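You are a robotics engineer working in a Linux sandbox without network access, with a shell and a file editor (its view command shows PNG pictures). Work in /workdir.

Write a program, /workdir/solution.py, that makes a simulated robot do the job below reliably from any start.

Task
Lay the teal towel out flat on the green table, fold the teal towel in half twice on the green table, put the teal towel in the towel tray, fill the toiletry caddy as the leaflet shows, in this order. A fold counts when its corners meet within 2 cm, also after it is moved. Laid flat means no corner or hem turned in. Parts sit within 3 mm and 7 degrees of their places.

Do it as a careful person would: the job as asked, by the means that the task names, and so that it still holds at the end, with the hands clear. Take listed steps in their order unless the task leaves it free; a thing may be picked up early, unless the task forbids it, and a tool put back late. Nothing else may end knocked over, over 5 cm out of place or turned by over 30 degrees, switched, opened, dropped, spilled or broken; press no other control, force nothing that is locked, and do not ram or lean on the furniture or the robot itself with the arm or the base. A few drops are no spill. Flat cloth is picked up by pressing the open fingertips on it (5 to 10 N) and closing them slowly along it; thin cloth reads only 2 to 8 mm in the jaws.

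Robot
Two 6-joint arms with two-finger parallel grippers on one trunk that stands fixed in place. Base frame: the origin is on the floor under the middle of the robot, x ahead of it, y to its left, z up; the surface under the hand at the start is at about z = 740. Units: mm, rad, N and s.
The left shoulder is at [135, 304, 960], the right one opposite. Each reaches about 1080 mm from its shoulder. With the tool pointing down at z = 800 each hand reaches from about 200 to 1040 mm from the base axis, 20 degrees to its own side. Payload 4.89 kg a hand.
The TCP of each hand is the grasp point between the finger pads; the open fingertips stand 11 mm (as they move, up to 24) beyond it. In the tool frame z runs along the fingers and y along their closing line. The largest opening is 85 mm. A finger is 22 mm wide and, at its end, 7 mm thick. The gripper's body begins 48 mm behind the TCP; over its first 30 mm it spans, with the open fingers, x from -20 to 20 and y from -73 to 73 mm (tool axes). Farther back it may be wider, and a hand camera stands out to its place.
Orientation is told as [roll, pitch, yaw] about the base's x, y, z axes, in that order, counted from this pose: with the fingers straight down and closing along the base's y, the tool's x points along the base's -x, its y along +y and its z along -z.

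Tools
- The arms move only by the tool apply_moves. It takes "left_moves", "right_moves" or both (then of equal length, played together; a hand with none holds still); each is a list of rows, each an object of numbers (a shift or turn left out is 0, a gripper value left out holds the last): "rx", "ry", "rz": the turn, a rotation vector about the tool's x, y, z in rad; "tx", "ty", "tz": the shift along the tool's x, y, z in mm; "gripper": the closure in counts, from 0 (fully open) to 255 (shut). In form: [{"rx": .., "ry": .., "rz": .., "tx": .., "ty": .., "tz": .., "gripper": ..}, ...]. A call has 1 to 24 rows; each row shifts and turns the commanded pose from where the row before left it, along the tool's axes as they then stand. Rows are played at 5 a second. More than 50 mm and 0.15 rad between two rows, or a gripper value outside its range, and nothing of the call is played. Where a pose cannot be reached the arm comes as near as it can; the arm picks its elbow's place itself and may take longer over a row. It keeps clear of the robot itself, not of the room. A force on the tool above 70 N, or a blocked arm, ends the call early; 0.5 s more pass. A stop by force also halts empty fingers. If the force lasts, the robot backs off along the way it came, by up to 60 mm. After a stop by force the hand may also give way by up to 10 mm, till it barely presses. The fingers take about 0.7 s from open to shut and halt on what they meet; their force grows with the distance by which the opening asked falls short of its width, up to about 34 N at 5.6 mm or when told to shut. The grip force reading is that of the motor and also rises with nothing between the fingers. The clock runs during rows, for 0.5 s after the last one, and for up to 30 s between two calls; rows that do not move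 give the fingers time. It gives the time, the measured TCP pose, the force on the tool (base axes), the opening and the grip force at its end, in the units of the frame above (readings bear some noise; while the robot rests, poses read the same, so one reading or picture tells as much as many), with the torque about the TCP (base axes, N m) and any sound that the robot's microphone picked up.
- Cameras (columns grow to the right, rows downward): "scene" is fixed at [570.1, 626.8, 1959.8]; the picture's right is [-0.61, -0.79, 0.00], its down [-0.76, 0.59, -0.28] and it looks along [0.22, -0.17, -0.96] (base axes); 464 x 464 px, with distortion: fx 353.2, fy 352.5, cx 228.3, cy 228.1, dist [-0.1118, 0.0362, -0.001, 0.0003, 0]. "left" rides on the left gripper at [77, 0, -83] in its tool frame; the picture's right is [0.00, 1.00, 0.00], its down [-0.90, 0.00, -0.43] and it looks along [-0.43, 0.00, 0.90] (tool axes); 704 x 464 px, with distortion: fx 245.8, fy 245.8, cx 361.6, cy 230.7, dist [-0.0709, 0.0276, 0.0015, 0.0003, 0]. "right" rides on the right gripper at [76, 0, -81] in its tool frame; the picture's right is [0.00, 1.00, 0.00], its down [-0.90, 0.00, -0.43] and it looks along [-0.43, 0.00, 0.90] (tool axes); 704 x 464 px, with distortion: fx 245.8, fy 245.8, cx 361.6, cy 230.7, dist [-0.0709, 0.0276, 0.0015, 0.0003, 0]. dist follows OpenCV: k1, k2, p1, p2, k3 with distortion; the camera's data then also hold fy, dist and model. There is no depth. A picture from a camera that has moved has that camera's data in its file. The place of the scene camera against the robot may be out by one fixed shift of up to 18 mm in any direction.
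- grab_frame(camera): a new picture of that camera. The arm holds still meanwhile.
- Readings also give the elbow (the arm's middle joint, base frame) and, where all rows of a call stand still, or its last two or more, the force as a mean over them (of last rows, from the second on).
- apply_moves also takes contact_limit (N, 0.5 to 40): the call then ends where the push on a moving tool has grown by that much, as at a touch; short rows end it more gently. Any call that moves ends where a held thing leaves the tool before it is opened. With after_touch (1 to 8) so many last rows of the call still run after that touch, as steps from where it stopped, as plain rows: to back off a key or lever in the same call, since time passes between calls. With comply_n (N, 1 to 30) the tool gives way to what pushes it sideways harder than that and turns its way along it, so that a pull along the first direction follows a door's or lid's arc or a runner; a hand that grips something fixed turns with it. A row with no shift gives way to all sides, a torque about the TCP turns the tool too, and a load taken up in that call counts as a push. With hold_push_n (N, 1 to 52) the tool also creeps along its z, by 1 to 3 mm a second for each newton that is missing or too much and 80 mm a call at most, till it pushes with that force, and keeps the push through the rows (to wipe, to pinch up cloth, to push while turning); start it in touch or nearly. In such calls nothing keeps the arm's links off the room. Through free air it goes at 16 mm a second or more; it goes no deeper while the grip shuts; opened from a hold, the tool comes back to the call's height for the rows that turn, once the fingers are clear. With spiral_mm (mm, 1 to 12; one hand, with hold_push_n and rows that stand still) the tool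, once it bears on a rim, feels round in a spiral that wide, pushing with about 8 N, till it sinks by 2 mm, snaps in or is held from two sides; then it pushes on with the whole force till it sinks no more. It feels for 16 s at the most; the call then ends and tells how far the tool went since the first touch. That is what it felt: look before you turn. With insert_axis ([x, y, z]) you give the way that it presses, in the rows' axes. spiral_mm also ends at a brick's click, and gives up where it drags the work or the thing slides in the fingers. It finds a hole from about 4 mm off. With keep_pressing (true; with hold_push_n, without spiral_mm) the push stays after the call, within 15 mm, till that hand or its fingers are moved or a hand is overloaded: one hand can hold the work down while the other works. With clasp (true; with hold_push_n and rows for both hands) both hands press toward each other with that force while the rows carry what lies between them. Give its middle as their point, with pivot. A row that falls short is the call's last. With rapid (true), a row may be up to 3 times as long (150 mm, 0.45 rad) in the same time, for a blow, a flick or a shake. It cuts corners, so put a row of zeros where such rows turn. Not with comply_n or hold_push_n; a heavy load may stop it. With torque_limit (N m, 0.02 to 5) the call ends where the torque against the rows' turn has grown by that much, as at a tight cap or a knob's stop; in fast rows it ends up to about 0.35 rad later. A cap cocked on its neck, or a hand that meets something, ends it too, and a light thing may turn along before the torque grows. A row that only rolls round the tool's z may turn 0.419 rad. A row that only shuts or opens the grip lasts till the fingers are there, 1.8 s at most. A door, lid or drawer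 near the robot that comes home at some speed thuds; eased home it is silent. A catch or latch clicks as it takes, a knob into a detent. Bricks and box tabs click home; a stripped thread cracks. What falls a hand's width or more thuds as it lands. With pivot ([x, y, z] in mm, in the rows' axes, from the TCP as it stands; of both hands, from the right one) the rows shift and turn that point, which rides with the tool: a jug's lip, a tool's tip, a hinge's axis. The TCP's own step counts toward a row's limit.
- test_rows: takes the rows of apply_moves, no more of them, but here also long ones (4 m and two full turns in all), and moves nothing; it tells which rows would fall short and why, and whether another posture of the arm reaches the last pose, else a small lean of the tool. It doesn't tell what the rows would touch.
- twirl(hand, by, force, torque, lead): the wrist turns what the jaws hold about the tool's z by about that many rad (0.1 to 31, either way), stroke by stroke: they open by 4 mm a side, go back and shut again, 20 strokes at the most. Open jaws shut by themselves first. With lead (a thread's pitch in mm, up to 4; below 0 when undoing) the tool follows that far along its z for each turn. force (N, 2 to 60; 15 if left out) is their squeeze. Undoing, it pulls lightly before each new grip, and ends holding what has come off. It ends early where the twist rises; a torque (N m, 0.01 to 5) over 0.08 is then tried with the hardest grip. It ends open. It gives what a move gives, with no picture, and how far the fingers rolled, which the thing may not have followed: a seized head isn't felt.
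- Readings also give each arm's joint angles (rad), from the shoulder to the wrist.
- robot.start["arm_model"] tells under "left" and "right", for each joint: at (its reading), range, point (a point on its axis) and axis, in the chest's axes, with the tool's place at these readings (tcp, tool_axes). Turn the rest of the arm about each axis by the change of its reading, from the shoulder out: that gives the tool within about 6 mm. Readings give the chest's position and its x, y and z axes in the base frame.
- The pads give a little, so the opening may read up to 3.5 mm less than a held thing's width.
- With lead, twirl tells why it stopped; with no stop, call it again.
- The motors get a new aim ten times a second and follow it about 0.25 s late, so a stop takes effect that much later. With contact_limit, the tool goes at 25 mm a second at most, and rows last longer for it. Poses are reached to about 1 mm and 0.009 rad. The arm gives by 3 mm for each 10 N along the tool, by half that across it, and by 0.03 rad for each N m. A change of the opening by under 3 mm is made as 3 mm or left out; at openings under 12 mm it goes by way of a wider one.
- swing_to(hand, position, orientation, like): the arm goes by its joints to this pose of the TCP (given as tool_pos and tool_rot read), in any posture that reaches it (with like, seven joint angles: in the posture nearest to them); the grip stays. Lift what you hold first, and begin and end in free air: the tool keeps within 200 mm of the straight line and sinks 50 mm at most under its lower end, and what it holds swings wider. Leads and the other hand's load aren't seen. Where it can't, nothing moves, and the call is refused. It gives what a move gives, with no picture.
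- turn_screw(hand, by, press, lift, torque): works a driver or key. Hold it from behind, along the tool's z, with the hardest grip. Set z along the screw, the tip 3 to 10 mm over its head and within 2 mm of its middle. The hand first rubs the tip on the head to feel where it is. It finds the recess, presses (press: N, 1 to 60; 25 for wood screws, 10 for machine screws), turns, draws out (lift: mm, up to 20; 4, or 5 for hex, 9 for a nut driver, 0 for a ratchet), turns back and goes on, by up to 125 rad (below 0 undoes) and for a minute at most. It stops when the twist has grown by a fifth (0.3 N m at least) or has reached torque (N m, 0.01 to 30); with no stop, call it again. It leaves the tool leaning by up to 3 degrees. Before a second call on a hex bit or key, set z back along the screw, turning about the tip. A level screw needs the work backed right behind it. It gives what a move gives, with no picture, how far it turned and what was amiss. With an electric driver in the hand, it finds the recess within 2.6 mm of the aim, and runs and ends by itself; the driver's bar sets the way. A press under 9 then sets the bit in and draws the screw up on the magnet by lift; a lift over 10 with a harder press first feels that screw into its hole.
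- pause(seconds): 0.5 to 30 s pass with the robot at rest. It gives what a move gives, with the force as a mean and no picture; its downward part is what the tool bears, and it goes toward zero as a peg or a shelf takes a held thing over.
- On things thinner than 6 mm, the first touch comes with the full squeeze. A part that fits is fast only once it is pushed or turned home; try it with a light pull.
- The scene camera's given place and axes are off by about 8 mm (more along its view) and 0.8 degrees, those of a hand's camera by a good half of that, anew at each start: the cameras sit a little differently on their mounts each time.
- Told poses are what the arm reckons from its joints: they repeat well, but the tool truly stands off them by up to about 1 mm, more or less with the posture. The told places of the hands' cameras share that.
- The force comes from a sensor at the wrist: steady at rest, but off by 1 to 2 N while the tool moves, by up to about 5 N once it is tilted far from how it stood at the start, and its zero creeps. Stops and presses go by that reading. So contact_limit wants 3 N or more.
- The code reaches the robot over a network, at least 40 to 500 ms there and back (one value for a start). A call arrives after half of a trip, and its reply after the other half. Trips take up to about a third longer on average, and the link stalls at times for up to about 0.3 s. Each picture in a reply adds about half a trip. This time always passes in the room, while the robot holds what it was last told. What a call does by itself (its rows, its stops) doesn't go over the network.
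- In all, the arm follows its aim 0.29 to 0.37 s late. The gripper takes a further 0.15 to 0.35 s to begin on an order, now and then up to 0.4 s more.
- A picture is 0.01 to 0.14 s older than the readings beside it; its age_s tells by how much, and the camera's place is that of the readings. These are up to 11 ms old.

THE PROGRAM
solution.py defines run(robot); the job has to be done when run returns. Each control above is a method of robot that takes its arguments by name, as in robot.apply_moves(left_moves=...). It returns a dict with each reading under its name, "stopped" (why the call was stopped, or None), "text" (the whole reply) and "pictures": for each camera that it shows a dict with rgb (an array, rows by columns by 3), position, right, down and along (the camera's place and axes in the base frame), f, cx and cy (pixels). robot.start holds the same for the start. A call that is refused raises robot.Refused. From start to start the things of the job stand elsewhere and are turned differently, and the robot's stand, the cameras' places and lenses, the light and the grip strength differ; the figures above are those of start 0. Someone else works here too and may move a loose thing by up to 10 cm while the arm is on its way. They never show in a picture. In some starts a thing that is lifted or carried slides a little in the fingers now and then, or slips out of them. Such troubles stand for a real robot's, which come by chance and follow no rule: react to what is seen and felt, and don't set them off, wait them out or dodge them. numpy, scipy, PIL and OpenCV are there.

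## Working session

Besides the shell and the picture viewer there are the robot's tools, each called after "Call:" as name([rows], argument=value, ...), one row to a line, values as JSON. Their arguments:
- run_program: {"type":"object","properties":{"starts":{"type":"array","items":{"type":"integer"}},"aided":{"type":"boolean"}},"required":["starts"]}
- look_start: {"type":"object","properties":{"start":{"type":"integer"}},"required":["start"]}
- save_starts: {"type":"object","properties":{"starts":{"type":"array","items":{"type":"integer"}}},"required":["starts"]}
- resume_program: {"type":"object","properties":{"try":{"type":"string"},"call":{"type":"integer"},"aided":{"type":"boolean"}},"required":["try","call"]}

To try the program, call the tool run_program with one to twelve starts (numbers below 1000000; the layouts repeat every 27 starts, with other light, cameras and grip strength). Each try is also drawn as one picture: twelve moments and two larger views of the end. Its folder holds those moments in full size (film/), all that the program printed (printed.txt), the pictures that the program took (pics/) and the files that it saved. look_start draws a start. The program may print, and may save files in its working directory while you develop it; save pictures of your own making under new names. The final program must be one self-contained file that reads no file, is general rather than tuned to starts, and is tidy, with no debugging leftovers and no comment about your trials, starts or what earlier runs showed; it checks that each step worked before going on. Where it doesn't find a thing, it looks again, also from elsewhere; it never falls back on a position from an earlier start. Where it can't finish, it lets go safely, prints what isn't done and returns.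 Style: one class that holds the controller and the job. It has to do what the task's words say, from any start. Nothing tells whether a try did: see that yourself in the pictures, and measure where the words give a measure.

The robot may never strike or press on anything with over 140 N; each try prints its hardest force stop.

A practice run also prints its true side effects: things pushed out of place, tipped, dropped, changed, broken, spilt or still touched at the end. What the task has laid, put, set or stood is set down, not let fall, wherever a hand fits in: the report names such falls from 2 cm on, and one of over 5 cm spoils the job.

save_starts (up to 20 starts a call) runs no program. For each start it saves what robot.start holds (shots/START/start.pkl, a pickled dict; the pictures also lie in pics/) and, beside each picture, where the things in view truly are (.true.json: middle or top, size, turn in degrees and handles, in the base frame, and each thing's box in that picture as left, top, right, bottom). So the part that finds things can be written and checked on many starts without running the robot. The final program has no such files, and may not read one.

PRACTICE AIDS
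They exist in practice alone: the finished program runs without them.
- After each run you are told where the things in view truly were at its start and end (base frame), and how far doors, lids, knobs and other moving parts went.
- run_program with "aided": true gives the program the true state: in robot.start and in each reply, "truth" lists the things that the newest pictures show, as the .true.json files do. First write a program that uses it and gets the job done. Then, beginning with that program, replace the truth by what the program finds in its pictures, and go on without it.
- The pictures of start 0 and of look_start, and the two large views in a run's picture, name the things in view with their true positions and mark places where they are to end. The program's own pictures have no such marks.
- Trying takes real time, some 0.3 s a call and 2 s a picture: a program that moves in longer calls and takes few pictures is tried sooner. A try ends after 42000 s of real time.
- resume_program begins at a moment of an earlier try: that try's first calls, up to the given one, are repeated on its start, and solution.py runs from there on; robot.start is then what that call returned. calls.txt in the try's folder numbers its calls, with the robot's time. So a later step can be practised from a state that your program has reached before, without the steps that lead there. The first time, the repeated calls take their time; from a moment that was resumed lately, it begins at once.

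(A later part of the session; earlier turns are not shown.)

Call:
run_program(starts=[116,30,117,137,147,157,140,148,155,161,158,150], aided=true)

```text
start 116: the program ran to its end; ended at 586 s after 314 calls; force stops 0; side effects: none; picture: runs/052_start116/film.png
truly, at the start (base frame, mm): teal towel middle [816.0, 455.0, 764.0], its own corners [[929.0, 457.0, 743.0], [792.0, 402.0, 742.0], [774.0, 332.0, 749.0], [836.0, 606.0, 746.0]], 26% lying open; green table top [958.0, 315.0, 740.0], turned -135.0 degrees; towel tray inside top [1064.0, 716.0, 746.0], turned -140.0 degrees; toiletry caddy middle [656.0, 150.0, 759.0], turned -135.0 degrees; shampoo bottle middle [634.0, 284.0, 787.0], turned -135.0 degrees; conditioner bottle middle [512.0, 190.0, 787.0], turned 63.0 degrees; shower gel bottle middle [578.0, 228.0, 787.0], turned -135.0 degrees; body lotion bottle middle [473.0, 221.0, 787.0], turned -135.0 degrees; soap dish middle [585.0, 333.0, 759.0], turned -135.0 degrees; lavender soap middle [535.0, 383.0, 758.0], turned -135.0 degrees; cotton bud pot middle [529.0, 277.0, 774.0], turned -135.0 degrees; pot lid middle [479.0, 327.0, 757.0], turned -135.0 degrees; lip balm tin middle [404.0, 283.0, 760.0], turned 127.0 degrees; toiletries board middle [580.0, 226.0, 744.0], turned -135.0 degrees
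truly, at the end (base frame, mm): teal towel middle [816.0, 455.0, 764.0], its own corners [[929.0, 457.0, 743.0], [792.0, 402.0, 742.0], [774.0, 332.0, 749.0], [836.0, 606.0, 746.0]], 26% lying open; green table top [958.0, 315.0, 740.0], turned -135.0 degrees; towel tray inside top [1064.0, 716.0, 746.0], turned -140.0 degrees; toiletry caddy middle [656.0, 150.0, 759.0], turned -135.0 degrees; shampoo bottle middle [732.0, 176.0, 797.0], turned -135.0 degrees; conditioner bottle middle [698.0, 142.0, 797.0], turned -138.0 degrees; shower gel bottle middle [663.0, 109.0, 797.0], turned -136.0 degrees; body lotion bottle middle [630.0, 75.0, 797.0], turned -135.0 degrees; soap dish middle [678.0, 212.0, 769.0], turned -135.0 degrees; lavender soap middle [678.0, 212.0, 781.0], turned -135.0 degrees; cotton bud pot middle [628.0, 160.0, 784.0], turned -132.0 degrees; pot lid middle [628.0, 160.0, 810.0], turned -135.0 degrees; lip balm tin middle [586.0, 119.0, 770.0], turned 125.0 degrees
RESULT bring failed lip balm tin #179 stopped in row 5 (left hand): the held t 29.6
RESULT retry lip balm tin 1 #181
RESULT misplaced [] t580
RESULT off 1.4 yaw 3 tilt 0

start 30: the program ran to its end; ended at 593 s after 322 calls; force stops 0; side effects: none; picture: runs/052_start30/film.png
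truly, at the start (base frame, mm): teal towel middle [887.0, 243.0, 764.0], its own corners [[1000.0, 244.0, 743.0], [863.0, 190.0, 742.0], [845.0, 120.0, 749.0], [907.0, 394.0, 746.0]], 26% lying open; green table top [1029.0, 103.0, 740.0], turned -135.0 degrees; towel tray inside top [1122.0, 451.0, 746.0], turned -159.0 degrees; toiletry caddy middle [708.0, -74.0, 759.0], turned -137.0 degrees; shampoo bottle middle [692.0, 60.0, 787.0], turned -137.0 degrees; conditioner bottle middle [576.0, -24.0, 787.0], turned -43.0 degrees; shower gel bottle middle [655.0, 14.0, 787.0], turned -96.0 degrees; body lotion bottle middle [528.0, 5.0, 787.0], turned -137.0 degrees; soap dish middle [645.0, 112.0, 759.0], turned -137.0 degrees; lavender soap middle [597.0, 163.0, 758.0], turned -137.0 degrees; cotton bud pot middle [587.0, 58.0, 774.0], turned -137.0 degrees; pot lid middle [539.0, 110.0, 757.0], turned -137.0 degrees; lip balm tin middle [504.0, 57.0, 760.0], turned -47.0 degrees; toiletries board middle [635.0, 5.0, 744.0], turned -137.0 degrees
truly, at the end (base frame, mm): teal towel middle [887.0, 243.0, 764.0], its own corners [[1000.0, 244.0, 743.0], [863.0, 190.0, 742.0], [845.0, 120.0, 749.0], [907.0, 394.0, 746.0]], 26% lying open; green table top [1029.0, 103.0, 740.0], turned -135.0 degrees; towel tray inside top [1122.0, 451.0, 746.0], turned -159.0 degrees; toiletry caddy middle [708.0, -74.0, 759.0], turned -137.0 degrees; shampoo bottle middle [784.0, -52.0, 797.0], turned -137.0 degrees; conditioner bottle middle [750.0, -84.0, 797.0], turned -139.0 degrees; shower gel bottle middle [714.0, -117.0, 797.0], turned -139.0 degrees; body lotion bottle middle [678.0, -149.0, 797.0], turned -139.0 degrees; soap dish middle [734.0, -14.0, 769.0],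 turned -138.0 degrees; lavender soap middle [733.0, -14.0, 781.0], turned -137.0 degrees; cotton bud pot middle [680.0, -65.0, 784.0], turned -140.0 degrees; pot lid middle [680.0, -65.0, 810.0], turned -140.0 degrees; lip balm tin middle [637.0, -103.0, 770.0], turned -19.0 degrees
RESULT retry cotton bud pot 1 #210
RESULT misplaced [] t586
RESULT off 1.6 yaw 2 tilt 0

start 117: the program ran to its end; ended at 614 s after 317 calls; force stops 0; side effects: none; picture: runs/052_start117/film.png
truly, at the start (base frame, mm): teal towel middle [851.0, 349.0, 764.0], its own corners [[964.0, 350.0, 743.0], [827.0, 296.0, 742.0], [810.0, 226.0, 749.0], [872.0, 500.0, 746.0]], 26% lying open; green table top [993.0, 209.0, 740.0], turned -135.0 degrees; towel tray inside top [1063.0, 575.0, 746.0], turned -137.0 degrees; toiletry caddy middle [670.0, -3.0, 759.0], turned 135.0 degrees; shampoo bottle middle [670.0, 178.0, 787.0], turned -135.0 degrees; conditioner bottle middle [430.0, 167.0, 787.0], turned -70.0 degrees; shower gel bottle middle [614.0, 122.0, 787.0], turned -135.0 degrees; body lotion bottle middle [518.0, 103.0, 787.0], turned -35.0 degrees; soap dish middle [620.0, 227.0, 759.0], turned -135.0 degrees; lavender soap middle [571.0, 277.0, 758.0], turned -135.0 degrees; cotton bud pot middle [564.0, 171.0, 774.0], turned -135.0 degrees; pot lid middle [506.0, 235.0, 757.0], turned 156.0 degrees; lip balm tin middle [465.0, 124.0, 760.0], turned 33.0 degrees; toiletries board middle [615.0, 120.0, 744.0], turned -135.0 degrees
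truly, at the end (base frame, mm): teal towel middle [851.0, 349.0, 764.0], its own corners [[964.0, 350.0, 743.0], [827.0, 296.0, 742.0], [810.0, 226.0, 749.0], [872.0, 500.0, 746.0]], 26% lying open; green table top [993.0, 209.0, 740.0], turned -135.0 degrees; towel tray inside top [1063.0, 575.0, 746.0], turned -137.0 degrees; toiletry caddy middle [671.0, -4.0, 759.0], turned 135.0 degrees; shampoo bottle middle [697.0, -80.0, 797.0], turned 135.0 degrees; conditioner bottle middle [664.0, -45.0, 797.0], turned 136.0 degrees; shower gel bottle middle [630.0, -11.0, 797.0], turned 134.0 degrees; body lotion bottle middle [596.0, 22.0, 797.0], turned 133.0 degrees; soap dish middle [733.0, -28.0, 769.0], turned 134.0 degrees; lavender soap middle [733.0, -27.0, 781.0], turned 135.0 degrees; cotton bud pot middle [680.0, 25.0, 784.0], turned -136.0 degrees; pot lid middle [680.0, 25.0, 810.0], turned 157.0 degrees; lip balm tin middle [640.0, 66.0, 770.0], turned 33.0 degrees
RESULT misplaced [] t607
RESULT off 1.1 yaw 2 tilt 0

start 137: the program ran to its end; ended at 676 s after 371 calls; force stops 0; side effects: none; picture: runs/052_start137/film.png
truly, at the start (base frame, mm): teal towel middle [887.0, 242.0, 764.0], its own corners [[1000.0, 244.0, 743.0], [863.0, 189.0, 742.0], [845.0, 120.0, 749.0], [907.0, 394.0, 746.0]], 26% lying open; green table top [1029.0, 103.0, 740.0], turned -135.0 degrees; towel tray inside top [1074.0, 487.0, 746.0], turned -141.0 degrees; toiletry caddy middle [668.0, -135.0, 759.0], turned 63.0 degrees; shampoo bottle middle [705.0, 71.0, 787.0], turned -135.0 degrees; conditioner bottle middle [749.0, 25.0, 787.0], turned -22.0 degrees; shower gel bottle middle [649.0, 16.0, 787.0], turned -135.0 degrees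; body lotion bottle middle [561.0, 10.0, 787.0], turned 180.0 degrees; soap dish middle [655.0, 121.0, 759.0], turned -135.0 degrees; lavender soap middle [606.0, 170.0, 758.0], turned -135.0 degrees; cotton bud pot middle [600.0, 65.0, 774.0], turned -135.0 degrees; pot lid middle [537.0, 123.0, 757.0], turned -161.0 degrees; lip balm tin middle [470.0, 59.0, 760.0], turned 90.0 degrees; toiletries board middle [651.0, 14.0, 744.0], turned -135.0 degrees
truly, at the end (base frame, mm): teal towel middle [887.0, 242.0, 764.0], its own corners [[1000.0, 244.0, 743.0], [863.0, 189.0, 742.0], [845.0, 120.0, 749.0], [907.0, 394.0, 746.0]], 26% lying open; green table top [1029.0, 103.0, 740.0], turned -135.0 degrees; towel tray inside top [1074.0, 487.0, 746.0], turned -141.0 degrees; toiletry caddy middle [668.0, -135.0, 759.0], turned 63.0 degrees; shampoo bottle middle [605.0, -184.0, 797.0], turned 65.0 degrees; conditioner bottle middle [627.0, -141.0, 797.0], turned 63.0 degrees; shower gel bottle middle [648.0, -99.0, 797.0], turned 63.0 degrees; body lotion bottle middle [670.0, -55.0, 797.0], turned 64.0 degrees; soap dish middle [665.0, -201.0, 769.0], turned -117.0 degrees; lavender soap middle [665.0, -201.0, 781.0], turned -116.0 degrees; cotton bud pot middle [698.0, -135.0, 784.0], turned -144.0 degrees; pot lid middle [698.0, -135.0, 810.0], turned -171.0 degrees; lip balm tin middle [724.0, -83.0, 770.0], turned 92.0 degrees
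RESULT bring failed soap dish #240 stopped in row 4 (left hand): the held t 52.8
RESULT retry soap dish 1 #242
RESULT bring failed soap dish #267 stopped in row 3 (left hand): the held t 52.4
RESULT retry soap dish 2 #269
RESULT misplaced [] t669
RESULT off 1.3 yaw 2 tilt 0

start 147: the program ran to its end; ended at 774 s after 359 calls; force stops 0; side effects: none; picture: runs/052_start147/film.png
truly, at the start (base frame, mm): teal towel middle [851.0, 278.0, 764.0], its own corners [[964.0, 280.0, 743.0], [827.0, 225.0, 742.0], [810.0, 155.0, 749.0], [872.0, 429.0, 746.0]], 26% lying open; green table top [993.0, 138.0, 740.0], turned -135.0 degrees; towel tray inside top [1104.0, 468.0, 746.0], turned -163.0 degrees; toiletry caddy middle [726.0, 9.0, 759.0], turned 48.0 degrees; shampoo bottle middle [670.0, 107.0, 787.0], turned -135.0 degrees; conditioner bottle middle [578.0, -52.0, 787.0], turned -100.0 degrees; shower gel bottle middle [614.0, 51.0, 787.0], turned -135.0 degrees; body lotion bottle middle [507.0, 21.0, 787.0], turned 30.0 degrees; soap dish middle [620.0, 156.0, 759.0], turned -135.0 degrees; lavender soap middle [571.0, 206.0, 758.0], turned -135.0 degrees; cotton bud pot middle [564.0, 101.0, 774.0], turned -135.0 degrees; pot lid middle [515.0, 150.0, 757.0], turned -135.0 degrees; lip balm tin middle [463.0, 105.0, 760.0], turned 67.0 degrees; toiletries board middle [615.0, 50.0, 744.0], turned -135.0 degrees
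truly, at the end (base frame, mm): teal towel middle [851.0, 278.0, 764.0], its own corners [[964.0, 280.0, 743.0], [827.0, 225.0, 742.0], [810.0, 155.0, 749.0], [872.0, 429.0, 746.0]], 26% lying open; green table top [993.0, 138.0, 740.0], turned -135.0 degrees; towel tray inside top [1104.0, 468.0, 746.0], turned -163.0 degrees; toiletry caddy middle [727.0, 9.0, 759.0], turned 48.0 degrees; shampoo bottle middle [653.0, -20.0, 797.0], turned 49.0 degrees; conditioner bottle middle [685.0, 15.0, 797.0], turned 50.0 degrees; shower gel bottle middle [718.0, 50.0, 797.0], turned 48.0 degrees; body lotion bottle middle [750.0, 85.0, 797.0], turned 47.0 degrees; soap dish middle [707.0, -54.0, 769.0], turned -132.0 degrees; lavender soap middle [706.0, -53.0, 781.0], turned -132.0 degrees; cotton bud pot middle [756.0, 1.0, 784.0], turned -132.0 degrees; pot lid middle [757.0, 1.0, 810.0], turned -140.0 degrees; lip balm tin middle [795.0, 45.0, 770.0], turned 65.0 degrees
RESULT bring failed lip balm tin #186 stopped in row 6 (left hand): the held t 28.5
RESULT retry lip balm tin 1 #188
RESULT bring failed soap #314 stopped in row 16 (left hand): the held  37.1
RESULT retry soap 1 #316
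RESULT misplaced [] t765
RESULT off 1.2 yaw 2 tilt 0

start 157: the program ran to its end; ended at 710 s after 362 calls; force stops 0; side effects: none; picture: runs/052_start157/film.png
truly, at the start (base frame, mm): teal towel middle [816.0, 455.0, 764.0], its own corners [[929.0, 456.0, 743.0], [792.0, 402.0, 742.0], [774.0, 332.0, 749.0], [836.0, 606.0, 746.0]], 26% lying open; green table top [958.0, 315.0, 740.0], turned -135.0 degrees; towel tray inside top [1060.0, 661.0, 746.0], turned -118.0 degrees; toiletry caddy middle [714.0, 178.0, 759.0], turned 64.0 degrees; shampoo bottle middle [634.0, 284.0, 787.0], turned -135.0 degrees; conditioner bottle middle [543.0, 116.0, 787.0], turned -21.0 degrees; shower gel bottle middle [578.0, 228.0, 787.0], turned -135.0 degrees; body lotion bottle middle [491.0, 226.0, 787.0], turned -167.0 degrees; soap dish middle [585.0, 333.0, 759.0], turned -135.0 degrees; lavender soap middle [525.0, 383.0, 758.0], turned 160.0 degrees; cotton bud pot middle [529.0, 277.0, 774.0], turned -135.0 degrees; pot lid middle [479.0, 327.0, 757.0], turned -135.0 degrees; lip balm tin middle [454.0, 272.0, 760.0], turned -59.0 degrees; toiletries board middle [580.0, 226.0, 744.0], turned -135.0 degrees
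truly, at the end (base frame, mm): teal towel middle [817.0, 455.0, 764.0], its own corners [[929.0, 456.0, 743.0], [792.0, 402.0, 742.0], [787.0, 333.0, 744.0], [836.0, 606.0, 746.0]], 27% lying open; green table top [958.0, 315.0, 740.0], turned -135.0 degrees; towel tray inside top [1060.0, 661.0, 746.0], turned -118.0 degrees; toiletry caddy middle [717.0, 182.0, 759.0], turned 58.0 degrees; shampoo bottle middle [649.0, 140.0, 797.0], turned 58.0 degrees; conditioner bottle middle [675.0, 181.0, 797.0], turned 57.0 degrees; shower gel bottle middle [701.0, 221.0, 797.0], turned 58.0 degrees; body lotion bottle middle [727.0, 262.0, 797.0], turned 55.0 degrees; soap dish middle [708.0, 117.0, 769.0], turned -122.0 degrees; lavender soap middle [709.0, 118.0, 781.0], turned -122.0 degrees; cotton bud pot middle [747.0, 180.0, 784.0], turned -135.0 degrees; pot lid middle [748.0, 180.0, 810.0], turned -137.0 degrees; lip balm tin middle [779.0, 229.0, 770.0], turned -15.0 degrees
RESULT retry soap dish 1 #262
RESULT misplaced [] t703
RESULT off 1.6 yaw 3 tilt 0

start 140: the program ran to its end; ended at 593 s after 316 calls; force stops 0; side effects: none; picture: runs/052_start140/film.png
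truly, at the start (base frame, mm): teal towel middle [887.0, 243.0, 764.0], its own corners [[1000.0, 244.0, 743.0], [863.0, 190.0, 742.0], [845.0, 120.0, 749.0], [907.0, 394.0, 746.0]], 26% lying open; green table top [1029.0, 103.0, 740.0], turned -135.0 degrees; towel tray inside top [1095.0, 444.0, 746.0], turned -165.0 degrees; toiletry caddy middle [727.0, -62.0, 759.0], turned -135.0 degrees; shampoo bottle middle [658.0, 7.0, 787.0], turned -121.0 degrees; conditioner bottle middle [612.0, -31.0, 787.0], turned -45.0 degrees; shower gel bottle middle [531.0, -77.0, 755.0], turned 135.0 degrees; body lotion bottle middle [544.0, 9.0, 787.0], turned -135.0 degrees; soap dish middle [655.0, 121.0, 759.0], turned -135.0 degrees; lavender soap middle [591.0, 157.0, 758.0], turned -45.0 degrees; cotton bud pot middle [594.0, 41.0, 774.0], turned -23.0 degrees; pot lid middle [533.0, 129.0, 757.0], turned -48.0 degrees; lip balm tin middle [484.0, 61.0, 760.0], turned -81.0 degrees; toiletries board middle [651.0, 14.0, 744.0], turned -135.0 degrees
truly, at the end (base frame, mm): teal towel middle [887.0, 243.0, 764.0], its own corners [[1000.0, 244.0, 743.0], [863.0, 190.0, 742.0], [845.0, 120.0, 749.0], [907.0, 394.0, 746.0]], 26% lying open; green table top [1029.0, 103.0, 740.0], turned -135.0 degrees; towel tray inside top [1095.0, 444.0, 746.0], turned -165.0 degrees; toiletry caddy middle [727.0, -62.0, 759.0], turned -135.0 degrees; shampoo bottle middle [803.0, -35.0, 797.0], turned -136.0 degrees; conditioner bottle middle [769.0, -70.0, 797.0], turned -137.0 degrees; shower gel bottle middle [735.0, -105.0, 797.0], turned -136.0 degrees; body lotion bottle middle [701.0, -137.0, 797.0], turned -135.0 degrees; soap dish middle [751.0, -1.0, 769.0], turned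 -135.0 degrees; lavender soap middle [752.0, -1.0, 781.0], turned -134.0 degrees; cotton bud pot middle [699.0, -53.0, 784.0], turned -23.0 degrees; pot lid middle [698.0, -53.0, 810.0], turned -94.0 degrees; lip balm tin middle [658.0, -94.0, 770.0], turned -81.0 degrees
RESULT retry shower gel 1 #119
RESULT misplaced [] t587
RESULT off 1.7 yaw 2 tilt 0

start 148: the program ran to its end; ended at 601 s after 314 calls; force stops 0; side effects: none; picture: runs/052_start148/film.png
truly, at the start (base frame, mm): teal towel middle [816.0, 455.0, 764.0], its own corners [[929.0, 456.0, 743.0], [792.0, 402.0, 742.0], [774.0, 332.0, 749.0], [836.0, 606.0, 746.0]], 26% lying open; green table top [958.0, 315.0, 740.0], turned -135.0 degrees; towel tray inside top [1056.0, 699.0, 746.0], turned -130.0 degrees; toiletry caddy middle [656.0, 150.0, 759.0], turned -135.0 degrees; shampoo bottle middle [634.0, 284.0, 787.0], turned -135.0 degrees; conditioner bottle middle [426.0, 168.0, 755.0], turned -54.0 degrees; shower gel bottle middle [578.0, 228.0, 787.0], turned -135.0 degrees; body lotion bottle middle [543.0, 182.0, 787.0], turned 100.0 degrees; soap dish middle [585.0, 333.0, 759.0], turned -135.0 degrees; lavender soap middle [535.0, 383.0, 758.0], turned -135.0 degrees; cotton bud pot middle [529.0, 277.0, 774.0], turned -135.0 degrees; pot lid middle [474.0, 338.0, 757.0], turned -75.0 degrees; lip balm tin middle [431.0, 257.0, 760.0], turned 171.0 degrees; toiletries board middle [580.0, 226.0, 744.0], turned -135.0 degrees
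truly, at the end (base frame, mm): teal towel middle [816.0, 455.0, 764.0], its own corners [[929.0, 456.0, 743.0], [792.0, 402.0, 742.0], [774.0, 332.0, 749.0], [836.0, 606.0, 746.0]], 26% lying open; green table top [958.0, 315.0, 740.0], turned -135.0 degrees; towel tray inside top [1056.0, 699.0, 746.0], turned -130.0 degrees; toiletry caddy middle [656.0, 150.0, 759.0], turned -135.0 degrees; shampoo bottle middle [732.0, 177.0, 797.0], turned -136.0 degrees; conditioner bottle middle [698.0, 143.0, 797.0], turned -132.0 degrees; shower gel bottle middle [664.0, 109.0, 797.0], turned -135.0 degrees; body lotion bottle middle [630.0, 75.0, 797.0], turned -135.0 degrees; soap dish middle [679.0, 212.0, 769.0], turned -134.0 degrees; lavender soap middle [679.0, 212.0, 781.0], turned -134.0 degrees; cotton bud pot middle [627.0, 160.0, 784.0], turned -136.0 degrees; pot lid middle [628.0, 160.0, 810.0], turned -75.0 degrees; lip balm tin middle [587.0, 119.0, 770.0], turned 171.0 degrees
RESULT retry conditioner 1 #85
RESULT misplaced [] t594
RESULT off 1.3 yaw 3 tilt 0

start 155: the program ran to its end; ended at 876 s after 443 calls; force stops 0; side effects: none; picture: runs/052_start155/film.png
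truly, at the start (base frame, mm): teal towel middle [887.0, 242.0, 764.0], its own corners [[1000.0, 244.0, 743.0], [863.0, 189.0, 742.0], [845.0, 119.0, 750.0], [903.0, 384.0, 761.0]], 26% lying open; green table top [1029.0, 103.0, 740.0], turned -135.0 degrees; towel tray inside top [1095.0, 436.0, 746.0], turned -113.0 degrees; toiletry caddy middle [721.0, -70.0, 759.0], turned -137.0 degrees; shampoo bottle middle [703.0, 64.0, 787.0], turned -137.0 degrees; conditioner bottle middle [588.0, -44.0, 787.0], turned -137.0 degrees; shower gel bottle middle [416.0, 26.0, 755.0], turned 132.0 degrees; body lotion bottle middle [523.0, -12.0, 787.0], turned -132.0 degrees; soap dish middle [655.0, 115.0, 759.0], turned -137.0 degrees; lavender soap middle [669.0, 18.0, 758.0], turned -62.0 degrees; cotton bud pot middle [598.0, 61.0, 774.0], turned -137.0 degrees; pot lid middle [550.0, 112.0, 757.0], turned -137.0 degrees; lip balm tin middle [518.0, 63.0, 760.0], turned -165.0 degrees; toiletries board middle [647.0, 9.0, 744.0], turned -137.0 degrees
truly, at the end (base frame, mm): teal towel middle [887.0, 242.0, 764.0], its own corners [[1000.0, 244.0, 743.0], [863.0, 189.0, 742.0], [845.0, 119.0, 750.0], [903.0, 384.0, 761.0]], 26% lying open; green table top [1029.0, 103.0, 740.0], turned -135.0 degrees; towel tray inside top [1095.0, 436.0, 746.0], turned -113.0 degrees; toiletry caddy middle [720.0, -70.0, 759.0], turned -137.0 degrees; shampoo bottle middle [796.0, -47.0, 797.0], turned -137.0 degrees; conditioner bottle middle [761.0, -80.0, 797.0], turned -139.0 degrees; shower gel bottle middle [726.0, -113.0, 797.0], turned -139.0 degrees; body lotion bottle middle [692.0, -146.0, 797.0], turned -138.0 degrees; soap dish middle [745.0, -10.0, 769.0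], turned -137.0 degrees; lavender soap middle [744.0, -11.0, 781.0], turned -137.0 degrees; cotton bud pot middle [691.0, -61.0, 784.0], turned -139.0 degrees; pot lid middle [692.0, -61.0, 810.0], turned -139.0 degrees; lip balm tin middle [649.0, -100.0, 770.0], turned -123.0 degrees
RESULT retry shower gel 1 #111
RESULT retry shower gel 2 #138
RESULT bring failed soap dish #278 stopped in row 7 (left hand): the held t 53.1
RESULT retry soap dish 1 #280
RESULT retry soap dish 2 #309
RESULT nudge soap
RESULT retry soap 1 #407
RESULT misplaced [] t869
RESULT off 2.2 yaw 2 tilt 0

start 161: the program ran to its end; ended at 579 s after 319 calls; force stops 0; side effects: none; picture: runs/052_start161/film.png
truly, at the start (base frame, mm): teal towel middle [816.0, 455.0, 764.0], its own corners [[929.0, 456.0, 743.0], [792.0, 402.0, 742.0], [774.0, 332.0, 749.0], [836.0, 606.0, 746.0]], 26% lying open; green table top [958.0, 315.0, 740.0], turned -135.0 degrees; towel tray inside top [1081.0, 692.0, 746.0], turned -143.0 degrees; toiletry caddy middle [656.0, 150.0, 759.0], turned -135.0 degrees; shampoo bottle middle [634.0, 284.0, 787.0], turned -135.0 degrees; conditioner bottle middle [495.0, 97.0, 755.0], turned -37.0 degrees; shower gel bottle middle [578.0, 228.0, 787.0], turned -135.0 degrees; body lotion bottle middle [462.0, 205.0, 787.0], turned 77.0 degrees; soap dish middle [585.0, 333.0, 759.0], turned -135.0 degrees; lavender soap middle [535.0, 383.0, 758.0], turned -135.0 degrees; cotton bud pot middle [486.0, 341.0, 774.0], turned 41.0 degrees; pot lid middle [443.0, 298.0, 757.0], turned 148.0 degrees; lip balm tin middle [414.0, 238.0, 760.0], turned 131.0 degrees; toiletries board middle [580.0, 226.0, 744.0], turned -135.0 degrees
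truly, at the end (base frame, mm): teal towel middle [816.0, 455.0, 764.0], its own corners [[929.0, 456.0, 743.0], [792.0, 402.0, 742.0], [774.0, 332.0, 749.0], [836.0, 606.0, 746.0]], 26% lying open; green table top [958.0, 315.0, 740.0], turned -135.0 degrees; towel tray inside top [1081.0, 692.0, 746.0], turned -143.0 degrees; toiletry caddy middle [656.0, 150.0, 759.0], turned -135.0 degrees; shampoo bottle middle [732.0, 176.0, 797.0], turned -133.0 degrees; conditioner bottle middle [698.0, 142.0, 797.0], turned -136.0 degrees; shower gel bottle middle [665.0, 108.0, 797.0], turned -136.0 degrees; body lotion bottle middle [631.0, 74.0, 797.0], turned -137.0 degrees; soap dish middle [679.0, 212.0, 769.0], turned -135.0 degrees; lavender soap middle [679.0, 211.0, 781.0], turned -135.0 degrees; cotton bud pot middle [628.0, 159.0, 784.0], turned 41.0 degrees; pot lid middle [627.0, 159.0, 810.0], turned 148.0 degrees; lip balm tin middle [587.0, 118.0, 770.0], turned 146.0 degrees
RESULT retry conditioner 1 #86
RESULT misplaced [] t573
RESULT off 1.3 yaw 2 tilt 0

start 158: the program ran to its end; ended at 675 s after 378 calls; force stops 0; side effects: none; picture: runs/052_start158/film.png
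truly, at the start (base frame, mm): teal towel middle [816.0, 455.0, 764.0], its own corners [[929.0, 456.0, 743.0], [792.0, 402.0, 742.0], [774.0, 332.0, 749.0], [836.0, 606.0, 746.0]], 26% lying open; green table top [958.0, 315.0, 740.0], turned -135.0 degrees; towel tray inside top [1072.0, 635.0, 746.0], turned -147.0 degrees; toiletry caddy middle [656.0, 150.0, 759.0], turned -135.0 degrees; shampoo bottle middle [630.0, 274.0, 787.0], turned 149.0 degrees; conditioner bottle middle [593.0, 222.0, 787.0], turned 15.0 degrees; shower gel bottle middle [447.0, 212.0, 787.0], turned -42.0 degrees; body lotion bottle middle [426.0, 293.0, 787.0], turned -151.0 degrees; soap dish middle [585.0, 333.0, 759.0], turned -135.0 degrees; lavender soap middle [535.0, 383.0, 758.0], turned -135.0 degrees; cotton bud pot middle [510.0, 243.0, 774.0], turned -137.0 degrees; pot lid middle [503.0, 317.0, 757.0], turned -57.0 degrees; lip balm tin middle [392.0, 246.0, 757.0], turned 146.0 degrees; toiletries board middle [580.0, 226.0, 744.0], turned -135.0 degrees
truly, at the end (base frame, mm): teal towel middle [816.0, 455.0, 764.0], its own corners [[929.0, 456.0, 743.0], [792.0, 402.0, 742.0], [774.0, 332.0, 749.0], [836.0, 606.0, 746.0]], 26% lying open; green table top [958.0, 315.0, 740.0], turned -135.0 degrees; towel tray inside top [1072.0, 635.0, 746.0], turned -147.0 degrees; toiletry caddy middle [656.0, 150.0, 759.0], turned -135.0 degrees; shampoo bottle middle [732.0, 176.0, 797.0], turned -135.0 degrees; conditioner bottle middle [698.0, 142.0, 797.0], turned -136.0 degrees; shower gel bottle middle [663.0, 108.0, 797.0], turned -135.0 degrees; body lotion bottle middle [629.0, 74.0, 797.0], turned -134.0 degrees; soap dish middle [678.0, 212.0, 769.0], turned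 -135.0 degrees; lavender soap middle [678.0, 213.0, 781.0], turned -134.0 degrees; cotton bud pot middle [627.0, 160.0, 784.0], turned -138.0 degrees; pot lid middle [627.0, 159.0, 810.0], turned -28.0 degrees; lip balm tin middle [586.0, 118.0, 770.0], turned 147.0 degrees
RESULT bring failed conditioner #84 stopped in row 8 (left hand): the held t 17.3
RESULT retry conditioner 1 #86
RESULT retry conditioner 2 #121
RESULT bring failed soap dish #285 stopped in row 8 (left hand): the held t 53.3
RESULT retry soap dish 1 #287
RESULT misplaced [] t668
RESULT off 2.0 yaw 1 tilt 0

start 150: the program ran to its end; ended at 513 s after 300 calls; force stops 0; side effects: none; picture: runs/052_start150/film.png
truly, at the start (base frame, mm): teal towel middle [887.0, 242.0, 764.0], its own corners [[1000.0, 244.0, 743.0], [863.0, 189.0, 742.0], [845.0, 120.0, 749.0], [907.0, 394.0, 746.0]], 26% lying open; green table top [1029.0, 103.0, 740.0], turned -135.0 degrees; towel tray inside top [1115.0, 445.0, 746.0], turned -162.0 degrees; toiletry caddy middle [763.0, -48.0, 759.0], turned -145.0 degrees; shampoo bottle middle [685.0, 39.0, 787.0], turned 114.0 degrees; conditioner bottle middle [578.0, -52.0, 787.0], turned -107.0 degrees; shower gel bottle middle [625.0, -13.0, 787.0], turned 1.0 degrees; body lotion bottle middle [549.0, 31.0, 787.0], turned -157.0 degrees; soap dish middle [649.0, 116.0, 759.0], turned -137.0 degrees; lavender soap middle [582.0, 155.0, 758.0], turned 118.0 degrees; cotton bud pot middle [591.0, 62.0, 774.0], turned -137.0 degrees; pot lid middle [543.0, 113.0, 757.0], turned -137.0 degrees; lip balm tin middle [485.0, 59.0, 760.0], turned -137.0 degrees; toiletries board middle [640.0, 9.0, 744.0], turned -137.0 degrees
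truly, at the end (base frame, mm): teal towel middle [887.0, 242.0, 764.0], its own corners [[1000.0, 244.0, 743.0], [863.0, 189.0, 742.0], [845.0, 120.0, 749.0], [907.0, 394.0, 746.0]], 26% lying open; green table top [1029.0, 103.0, 740.0], turned -135.0 degrees; towel tray inside top [1115.0, 445.0, 746.0], turned -162.0 degrees; toiletry caddy middle [763.0, -48.0, 759.0], turned -145.0 degrees; shampoo bottle middle [842.0, -35.0, 797.0], turned -148.0 degrees; conditioner bottle middle [803.0, -63.0, 797.0], turned -146.0 degrees; shower gel bottle middle [764.0, -89.0, 797.0], turned -145.0 degrees; body lotion bottle middle [724.0, -117.0, 797.0], turned -145.0 degrees; soap dish middle [797.0, 10.0, 769.0], turned -145.0 degrees; lavender soap middle [796.0, 10.0, 781.0], turned 36.0 degrees; cotton bud pot middle [736.0, -33.0, 784.0], turned -133.0 degrees; pot lid middle [736.0, -33.0, 810.0], turned -88.0 degrees; lip balm tin middle [689.0, -67.0, 770.0], turned -133.0 degrees
RESULT track failed #228
RESULT misplaced [] t507
RESULT off 1.6 yaw 3 tilt 0
```

```bash
cd /workdir; grep -n -B22 -A3 'retry soap dish 1' runs/052_start157/log.txt | cut -c1-200; echo; grep -B10 -A10 'track failed' runs/052_start150/log.txt | cut -c1-200; echo;  grep -B18 -A2 'retry soap dish 2' runs/052_start155/log.txt | cut -c1-200; grep -B8 -A2 'retry shower gel 2' runs/052_start155/log.txt | cut -c1-200; grep -h '  caddy ' runs/052_*/log.txt | awk '{print $5}' | sort -n | head -30 | tr '\n' ' '
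```

```text
66-#206 t375   settle 1 [-0.2 -0.1 -0. ]
67-#209 t380  take True check [-0.5  0. ] 0.83 at [-0.  -0.2  5. ] open 39.6 20.0
68-#212 t389  bring True
69-#213 t389   caddy True 0.65 [ 0.9  2.9  0.  -5.1]
70-#215 t392  bring True
71-#216 t393   settle 1 [ 0.1 -0.1 -0.4]
72-    #219 stopped in row 5 (left hand): it sank and bears again, or is held from | stopped in row 5 (left hand): it sank and bears again, or is held from two sides; the commanded pose is now the mea
73-#219 t406  seat True foot over caddy top -8.8 xy [-3.4  2.8] F [0.2, -0.4, 0.4] open 39.2
74-#228 t421 inspect soap dish [584.7 334.7 769.8   0.8]  (array([-0.3,  1.7,  0.8]), -135.0, 0)
75-#232 t432   settle 2 [-0.2 -0.3  0.4]
76-#235 t436  take True check [-0.1 -0.6] 1.00 at [ 0.2  0.1 13. ] open 58.0 20.7
77-#237 t443  bring True
78-#238 t443   caddy True 0.61 [ 2.5  0.4 -0.   0.2]
79-#240 t447  bring True
80-#241 t448   settle 1 [-0.1 -0.1 -0.1]
81-#244 t468  seat False foot over caddy top -0.6 xy [-1.5 -1.2] F [3.8, -0.2, 6.6] open 58.0
82-#246 t471  bring True
83-#247 t471   caddy True 0.58 [ 4.1 -3.3  0.  -0.2]
84-#249 t474  bring True
85-#252 t478   settle 3 [-0.6 -0.4  0.4]
86-#255 t499  seat False foot over caddy top -0.8 xy [-1.3  1.6] F [-1.2, -4.2, 7.2] open 58.0
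87-#258 t507  bring True
88:RESULT retry soap dish 1 #262
89-#269 t525 inspect soap dish [654.  466.8 760.8   0.8]  (array([0. , 1.8, 0.8]), -135.0, 0)
90-#273 t536   settle 2 [-0.3  0.1  0.4]
91-#276 t540  take True check [-0.3 -0.3] 1.00 at [ 0.4 -0.2 13.3] open 58.0 20.5

#202 t346  bring True
#203 t346   caddy True 0.75 [-0.6  0.3 -0.  -0.5]
#205 t349  bring True
#208 t353   settle 3 [ 0.3 -0.1  0.2]
#209 t355  seat True foot over caddy top -10.0 xy [-0.3  0.3] F [0.0, -0.1, 0.1] open 39.2
#218 t371 inspect soap dish [648.5 115.7 768.6   0.8]  (array([-0.5, -0.3, -0.4]), -137.0, 0)
#222 t380   settle 3 [0.3 0.8 0.6]
#225 t384  take True check [0.3 0.4] 1.00 at [-0.2 -0.9 13.4] open 58.0 21.5
#227 t389  bring True
#228 t389   caddy False 0.38 [0. 0. 0. 0.]
RESULT track failed #228
#230 t394  bring True
#231 t394   caddy True 0.54 [ 0.9 -0.7  0.   0.4]
#233 t397  bring True
#236 t400   settle 3 [-0.3 -1.  -0.6]
#238 t404  seat True foot over caddy top -10.0 xy [ 0.6 -0.1] F [-1.6, 0.9, 7.6] open 58.0
#247 t419 inspect pot lid [543.  112.8 765.6  -0. ]  (array([-0. , -0.2, -0.4]), -137.0, 0)
#252 t431   settle 3 [0.5 0.5 0.5]
#255 t434  take True check [0.3 0.9] 0.83 at [-0.7 -0.6 15.4] open 41.2 17.6
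#257 t441  bring True
#258 t441   caddy True 0.72 [-0.4  0.6 -0.  -0.2]

#260 t510  seat True foot over caddy top -10.0 xy [0.3 0. ] F [0.2, -0.2, 1.0] open 40.0
#269 t527 inspect soap dish [654.3 115.2 768.    0.7]  (array([-0.7,  0.2, -1. ]), -137.0, 0)
#273 t537   settle 3 [-0.3 -0.4  0.3]
#276 t542  take True check [ 0.5 -0.1] 1.00 at [-0.6  0.2 13.8] open 57.9 17.4
    #278 stopped in row 7 (left hand): the held thing left the tool; the comman | stopped in row 7 (left hand): the held thing left the tool; the commanded pose is now the measured one
#278 t546  bring False
RESULT bring failed soap dish #278 stopped in row 7 (left hand): the held t 53.1
RESULT retry soap dish 1 #280
#287 t561   caddy True 0.85 [-0.2 -0.4 -0.   0.3]
#293 t574 inspect soap dish [676.   84.9 768.    0.8]  (array([-1. , -0.1, -1. ]), -136.0, 0)
#297 t583   settle 3 [-0.3  0.2  0.1]
#300 t587  take True check [ 0.3 -0.4] 0.75 at [-0.2  0.8 13.5] open 57.9 17.5
#302 t592  bring True
#303 t592   caddy True 0.67 [ 0.1  0.1  0.  -0.1]
#305 t596  bring True
    #306 stopped in row 3 (left hand): the held thing left the tool; the comman | stopped in row 3 (left hand): the held thing left the tool; the commanded pose is now the measured one
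#306 t597   settle 1 [ 0.   0.3 -0.9]
#307 t600  seat False foot over caddy top -2.3 xy [-0.6  0.3] F [0.5, 0.8, 2.5] open 51.5
RESULT retry soap dish 2 #309
#316 t614   caddy True 0.79 [ 0.3  0.   0.  -0.1]
#325 t635   caddy True 0.73 [-0.6  0.  -0.   0.5]
#85 t163 face conditioner
#94 t180   caddy True 0.93 [-0.3 -0.   0.5 -0. ]
#94 t180   label err 1
faced conditioner 9 yaw -2.0
#103 t197 inspect shower gel [421.9  30.8 754.    0.7] lying (array([  5.9,   4.8, -18. ]), 132.0, 90)
RESULT retry shower gel 1 #111
#117 t228   caddy True 0.96 [-0.7 -0.6 -0.5  0.1]
#125 t245 inspect shower gel [369.4 -17.7 754.    0.7] lying (array([  5.4,   5.3, -20. ]), 132.0, 90)
RESULT retry shower gel 2 #138
#146 t293 inspect shower gel [717.7 247.1 816.    0.2]  (array([-0.3,  0.1, -1. ]), 148.0, 0)
#146 t293   label err 1
0.38 0.47 0.50 0.52 0.52 0.52 0.54 0.54 0.54 0.54 0.54 0.55 0.55 0.55 0.56 0.57 0.57 0.57 0.57 0.58 0.58 0.58 0.58 0.58 0.58 0.60 0.60 0.60 0.61 0.61 
```

```bash
cd /workdir; grep -n 'caddy\|seat\|inspect' runs/052_start157/log.txt | cut -c1-160 | sed -n 18,60p; sed -n 205,220p runs/052_start157/calls.txt | cut -c1-260; ls runs/052_start157/pics | tail -50 | tr '\n' ' '; cat dev/pv.py
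```

```text
57:#175 t302 inspect lip balm tin [454.2 273.1 772.8  -0.2]  (array([0.2, 1.1, 0.8]), -59.0, 0)
61:#186 t322   caddy True 0.76 [ 0.  -0.7 -0.   0.1]
64:#194 t350  seat True foot over caddy top -11.1 xy [1.1 0.7] F [-1.8, -3.3, 8.0] open 34.0
65:#203 t366 inspect cotton bud pot [528.9 278.7 799.8  -0. ]  (array([-0.1,  1.7,  0.8]), -135.0, 0)
69:#213 t389   caddy True 0.65 [ 0.9  2.9  0.  -5.1]
73:#219 t406  seat True foot over caddy top -8.8 xy [-3.4  2.8] F [0.2, -0.4, 0.4] open 39.2
74:#228 t421 inspect soap dish [584.7 334.7 769.8   0.8]  (array([-0.3,  1.7,  0.8]), -135.0, 0)
78:#238 t443   caddy True 0.61 [ 2.5  0.4 -0.   0.2]
81:#244 t468  seat False foot over caddy top -0.6 xy [-1.5 -1.2] F [3.8, -0.2, 6.6] open 58.0
83:#247 t471   caddy True 0.58 [ 4.1 -3.3  0.  -0.2]
86:#255 t499  seat False foot over caddy top -0.8 xy [-1.3  1.6] F [-1.2, -4.2, 7.2] open 58.0
89:#269 t525 inspect soap dish [654.  466.8 760.8   0.8]  (array([0. , 1.8, 0.8]), -135.0, 0)
93:#280 t549   caddy True 0.96 [-2.6  2.  -0.  -1. ]
96:#288 t577  seat False foot over caddy top -0.6 xy [ 1.3 -1.9] F [3.3, 2.1, 5.1] open 58.0
98:#291 t580   caddy True 0.50 [-2.6  1.9  0.   0.1]
101:#298 t591  seat True foot over caddy top -10.1 xy [ 0.  -0.3] F [-2.2, -0.4, 8.9] open 58.0
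102:#307 t606 inspect pot lid [479.4 327.7 766.8  -0. ]  (array([-0.6,  0.7,  0.8]), -135.0, 0)
106:#319 t632   caddy True 0.74 [ 0.1  0.  -0.  -0.2]
109:#323 t639  seat True foot over caddy top 33.5 xy [ 0.2 -0.3] F [0.2, -0.7, 0.9] open 41.6
110:#332 t654 inspect soap [525.7 383.7 765.3   2.8]  (array([-0.3,  1.7, -2.7]), 160.0, 0)
114:#343 t677   caddy True 0.68 [-0.   0.4  0.   0.1]
117:#349 t687  seat True foot over caddy top 3.3 xy [0.  0.7] F [0.3, -0.5, 0.8] open 44.0
118:#360 t703   caddy True 0.68 [ 0.1 -0.3  0.  -0.2]
120:caddy [717.0, 182.0, 759.0] 58.0 0
205 374.2 s apply_moves
206 375.9 s apply_moves
207 376.0 s grab_frame
208 378.6 s apply_moves
209 380.9 s apply_moves
210 382.4 s apply_moves
211 387.9 s apply_moves
212 389.4 s apply_moves
213 389.5 s grab_frame
214 390.9 s apply_moves
215 392.6 s apply_moves
216 393.9 s apply_moves
217 395.5 s apply_moves
218 397.2 s apply_moves
219 406.6 s apply_moves
220 407.9 s apply_moves
264_left.json 264_left.png 266_left.json 266_left.png 271_left.json 271_left.png 277_left.json 277_left.png 287_left.json 287_left.png 306_left.json 306_left.png 308_left.json 308_left.png 311_left.json 311_left.png 316_left.json 316_left.png 322_left.json 322_left.png 334_left.json 334_left.png 347_left.json 347_left.png 349_left.json 349_left.png 351_left.json 351_left.png 358_left.json 358_left.png 364_left.json 364_left.png 373_left.json 373_left.png 376_left.json 376_left.png 378_left.json 378_left.png 383_left.json 383_left.png 389_left.json 389_left.png 401_left.json 401_left.png 403_left.json 403_left.png 405_left.json 405_left.png 407_left.json 407_left.png # contact sheet of a try's pictures by call number: pv.py RUN first last [cols] [scale]
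import sys,glob,os,cv2,numpy as np
def pics(name):
    d='/workdir/runs/'+name
    P=sorted((f for f in glob.glob(d+'/pics/*.png') if not os.path.basename(f).startswith('000')),key=lambda f:int(os.path.basename(f).split('_')[0]))
    C=[(int(l.split()[0]),float(l.split()[1])) for l in open(d+'/calls.txt') if 'grab_frame' in l]
    assert len(P)==len(C),(len(P),len(C)); return [(c,t,p) for (c,t),p in zip(C,P)]
if __name__=='__main__':
    a,b=map(int,sys.argv[2:4]); cols=int(sys.argv[4]) if len(sys.argv)>4 else 3; sc=float(sys.argv[5]) if len(sys.argv)>5 else .7
    I=[]
    for c,t,p in pics(sys.argv[1]):
        if a<=c<=b:
            im=cv2.resize(cv2.imread(p),(int(704*sc),int(464*sc)),interpolation=cv2.INTER_AREA); cv2.putText(im,'%d t%d %s'%(c,t,p.split('_')[-1][0]),(4,18),0,.6,(0,255,255),2); I.append(im)
    while len(I)%cols: I.append(I[0]*0)
    cv2.imwrite('/tmp/a.png',np.vstack([np.hstack(I[i:i+cols]) for i in range(0,len(I),cols)]))
```

```bash
cd /workdir; cat runs/051_start119/printed.txt | head -30; wc -l runs/051_start119/calls.txt; tail -60 runs/051_start119/calls.txt | tr '\n' ';'; ls runs/051_start119 runs/051_start119/film; for s in $(seq 108 119); do echo "== $s"; cat runs/051_start$s/printed.txt | cut -c1-90; done
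```

```text
Trying again: the fingers caught only one layer.
Folding again: the corners lie 18 mm apart.
Trying again: the towel slipped from the fingers.
Folding again: the corners lie 35 mm apart.
Trying again: the towel slipped from the fingers.
Trying again: the towel slipped from the fingers.
Trying again: the towel slipped from the fingers.
Trying again: the towel slipped from the fingers.
Trying again: the towel slipped from the fingers.
Folding again: a corner is hidden.
Stopped: the towel was not found. Not done: laying out, folding and putting away the towel; filling the caddy
1446 runs/051_start119/calls.txt
1387 3786.4 s grab_frame;1388 3788.7 s apply_moves;1389 3788.9 s grab_frame;1390 3795.0 s apply_moves;1391 3799.0 s apply_moves;1392 3800.6 s apply_moves;1393 3805.9 s apply_moves;1394 3814.3 s apply_moves;1395 3819.8 s apply_moves;1396 3822.4 s apply_moves;1397 3826.6 s apply_moves;1398 3826.7 s grab_frame;1399 3829.6 s apply_moves;1400 3829.7 s grab_frame;1401 3831.6 s apply_moves;1402 3835.0 s apply_moves;1403 3837.7 s apply_moves;1404 3843.3 s apply_moves;1405 3844.9 s apply_moves;1406 3849.3 s apply_moves;1407 3854.4 s apply_moves;1408 3856.2 s apply_moves;1409 3857.8 s apply_moves;1410 3862.9 s apply_moves;1411 3863.0 s grab_frame;1412 3864.8 s apply_moves;1413 3865.0 s grab_frame;1414 3869.0 s apply_moves;1415 3870.9 s apply_moves;1416 3873.2 s apply_moves;1417 3880.9 s apply_moves;1418 3885.9 s apply_moves;1419 3888.8 s apply_moves;1420 3890.0 s apply_moves;1421 3891.2 s apply_moves;1422 3896.8 s apply_moves;1423 3896.9 s grab_frame;1424 3900.6 s apply_moves;1425 3903.6 s apply_moves;1426 3905.2 s apply_moves;1427 3909.0 s apply_moves;1428 3911.8 s apply_moves;1429 3912.0 s grab_frame;1430 3914.2 s apply_moves;1431 3914.4 s grab_frame;1432 3916.8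 s apply_moves;1433 3916.9 s grab_frame;1434 3919.2 s apply_moves;1435 3919.3 s grab_frame;1436 3921.6 s apply_moves;1437 3921.7 s grab_frame;1438 3927.6 s apply_moves;1439 3927.7 s grab_frame;1440 3931.4 s apply_moves;1441 3931.6 s grab_frame;1442 3933.8 s apply_moves;1443 3934.0 s grab_frame;1444 3936.8 s apply_moves;1445 3942.4 s apply_moves;1446 3944.7 s apply_moves;runs/051_start119:
calls.txt
film
film.png
off.pkl
pics
printed.txt
solution.py

runs/051_start119/film:
00_0s.png
01_83s.png
02_193s.png
03_383s.png
04_737s.png
05_1015s.png
06_1261s.png
07_1727s.png
08_2366s.png
09_2911s.png
10_3397s.png
11_3945s.png
== 108
== 109
== 110
Trying again: the fingers did not catch the towel.
Trying again: the towel slipped from the fingers.
Trying again: the fingers did not catch the towel.
Folding again: the corners lie 19 mm apart.
Trying again: the towel slipped from the fingers.
Trying again: the towel slipped from the fingers.
Folding again: the corners lie 18 mm apart.
Trying again: the towel slipped from the fingers.
Trying again: the fingers did not catch the towel.
Trying again: the fingers did not catch the towel.
Trying again: the towel did not slide as far as it should.
Folding again: a corner is hidden.
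Trying again: the fingers did not catch the towel.
Folding again: the corners lie 19 mm apart.
Folding again: the corners lie 26 mm apart.
Trying again: the towel did not slide as far as it should.
Folding again: the corners lie 20 mm apart.
Trying again: the fingers did not catch the towel.
Trying again: the towel did not slide as far as it should.
Folding again: the corners lie 26 mm apart.
Trying again: the towel slipped from the fingers.
Trying again: the fingers did not catch the towel.
Folding again: a corner is hidden.
Stopped: the towel does not lie folded in its tray. Not done: laying out, folding and putt
== 111
== 112
Folding again: the outline after fold 2 is not neat.
Trying again: the towel slipped from the fingers.
Folding again: a corner is hidden.
Trying again: the fingers caught only one layer.
Folding again: a corner is hidden.
Trying again: the towel slipped from the fingers.
Trying again: the towel slipped from the fingers.
== 113
Folding again: the outline after fold 2 is not neat.
== 114
Folding again: the corners lie 20 mm apart.
Folding again: the corners lie 21 mm apart.
Trying again: the fingers did not catch the towel.
Folding again: the corners lie 21 mm apart.
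== 115
Trying again: the fingers did not catch the towel.
== 116
Trying again: a corner of the towel is not where it should be.
Folding again: the outline after fold 1 is not neat.
Stopped: the soap was not found. Not done: filling the caddy
== 117
Stopped: the shower gel was not found. Not done: filling the caddy
== 118
Folding again: the corners lie 18 mm apart.
Folding again: the corners lie 30 mm apart.
Folding again: the corners lie 21 mm apart.
Trying again: the towel slipped from the fingers.
Folding again: the corners lie 19 mm apart.
Trying again: the towel slipped from the fingers.
== 119
Trying again: the fingers caught only one layer.
Folding again: the corners lie 18 mm apart.
Trying again: the towel slipped from the fingers.
Folding again: the corners lie 35 mm apart.
Trying again: the towel slipped from the fingers.
Trying again: the towel slipped from the fingers.
Trying again: the towel slipped from the fingers.
Trying again: the towel slipped from the fingers.
Trying again: the towel slipped from the fingers.
Folding again: a corner is hidden.
Stopped: the towel was not found. Not done: laying out, folding and putting away the towel
```

```bash
cd /workdir; python3 dev/pv.py 051_start119 1411 1433 3 .7
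```

```text
(no output)
```

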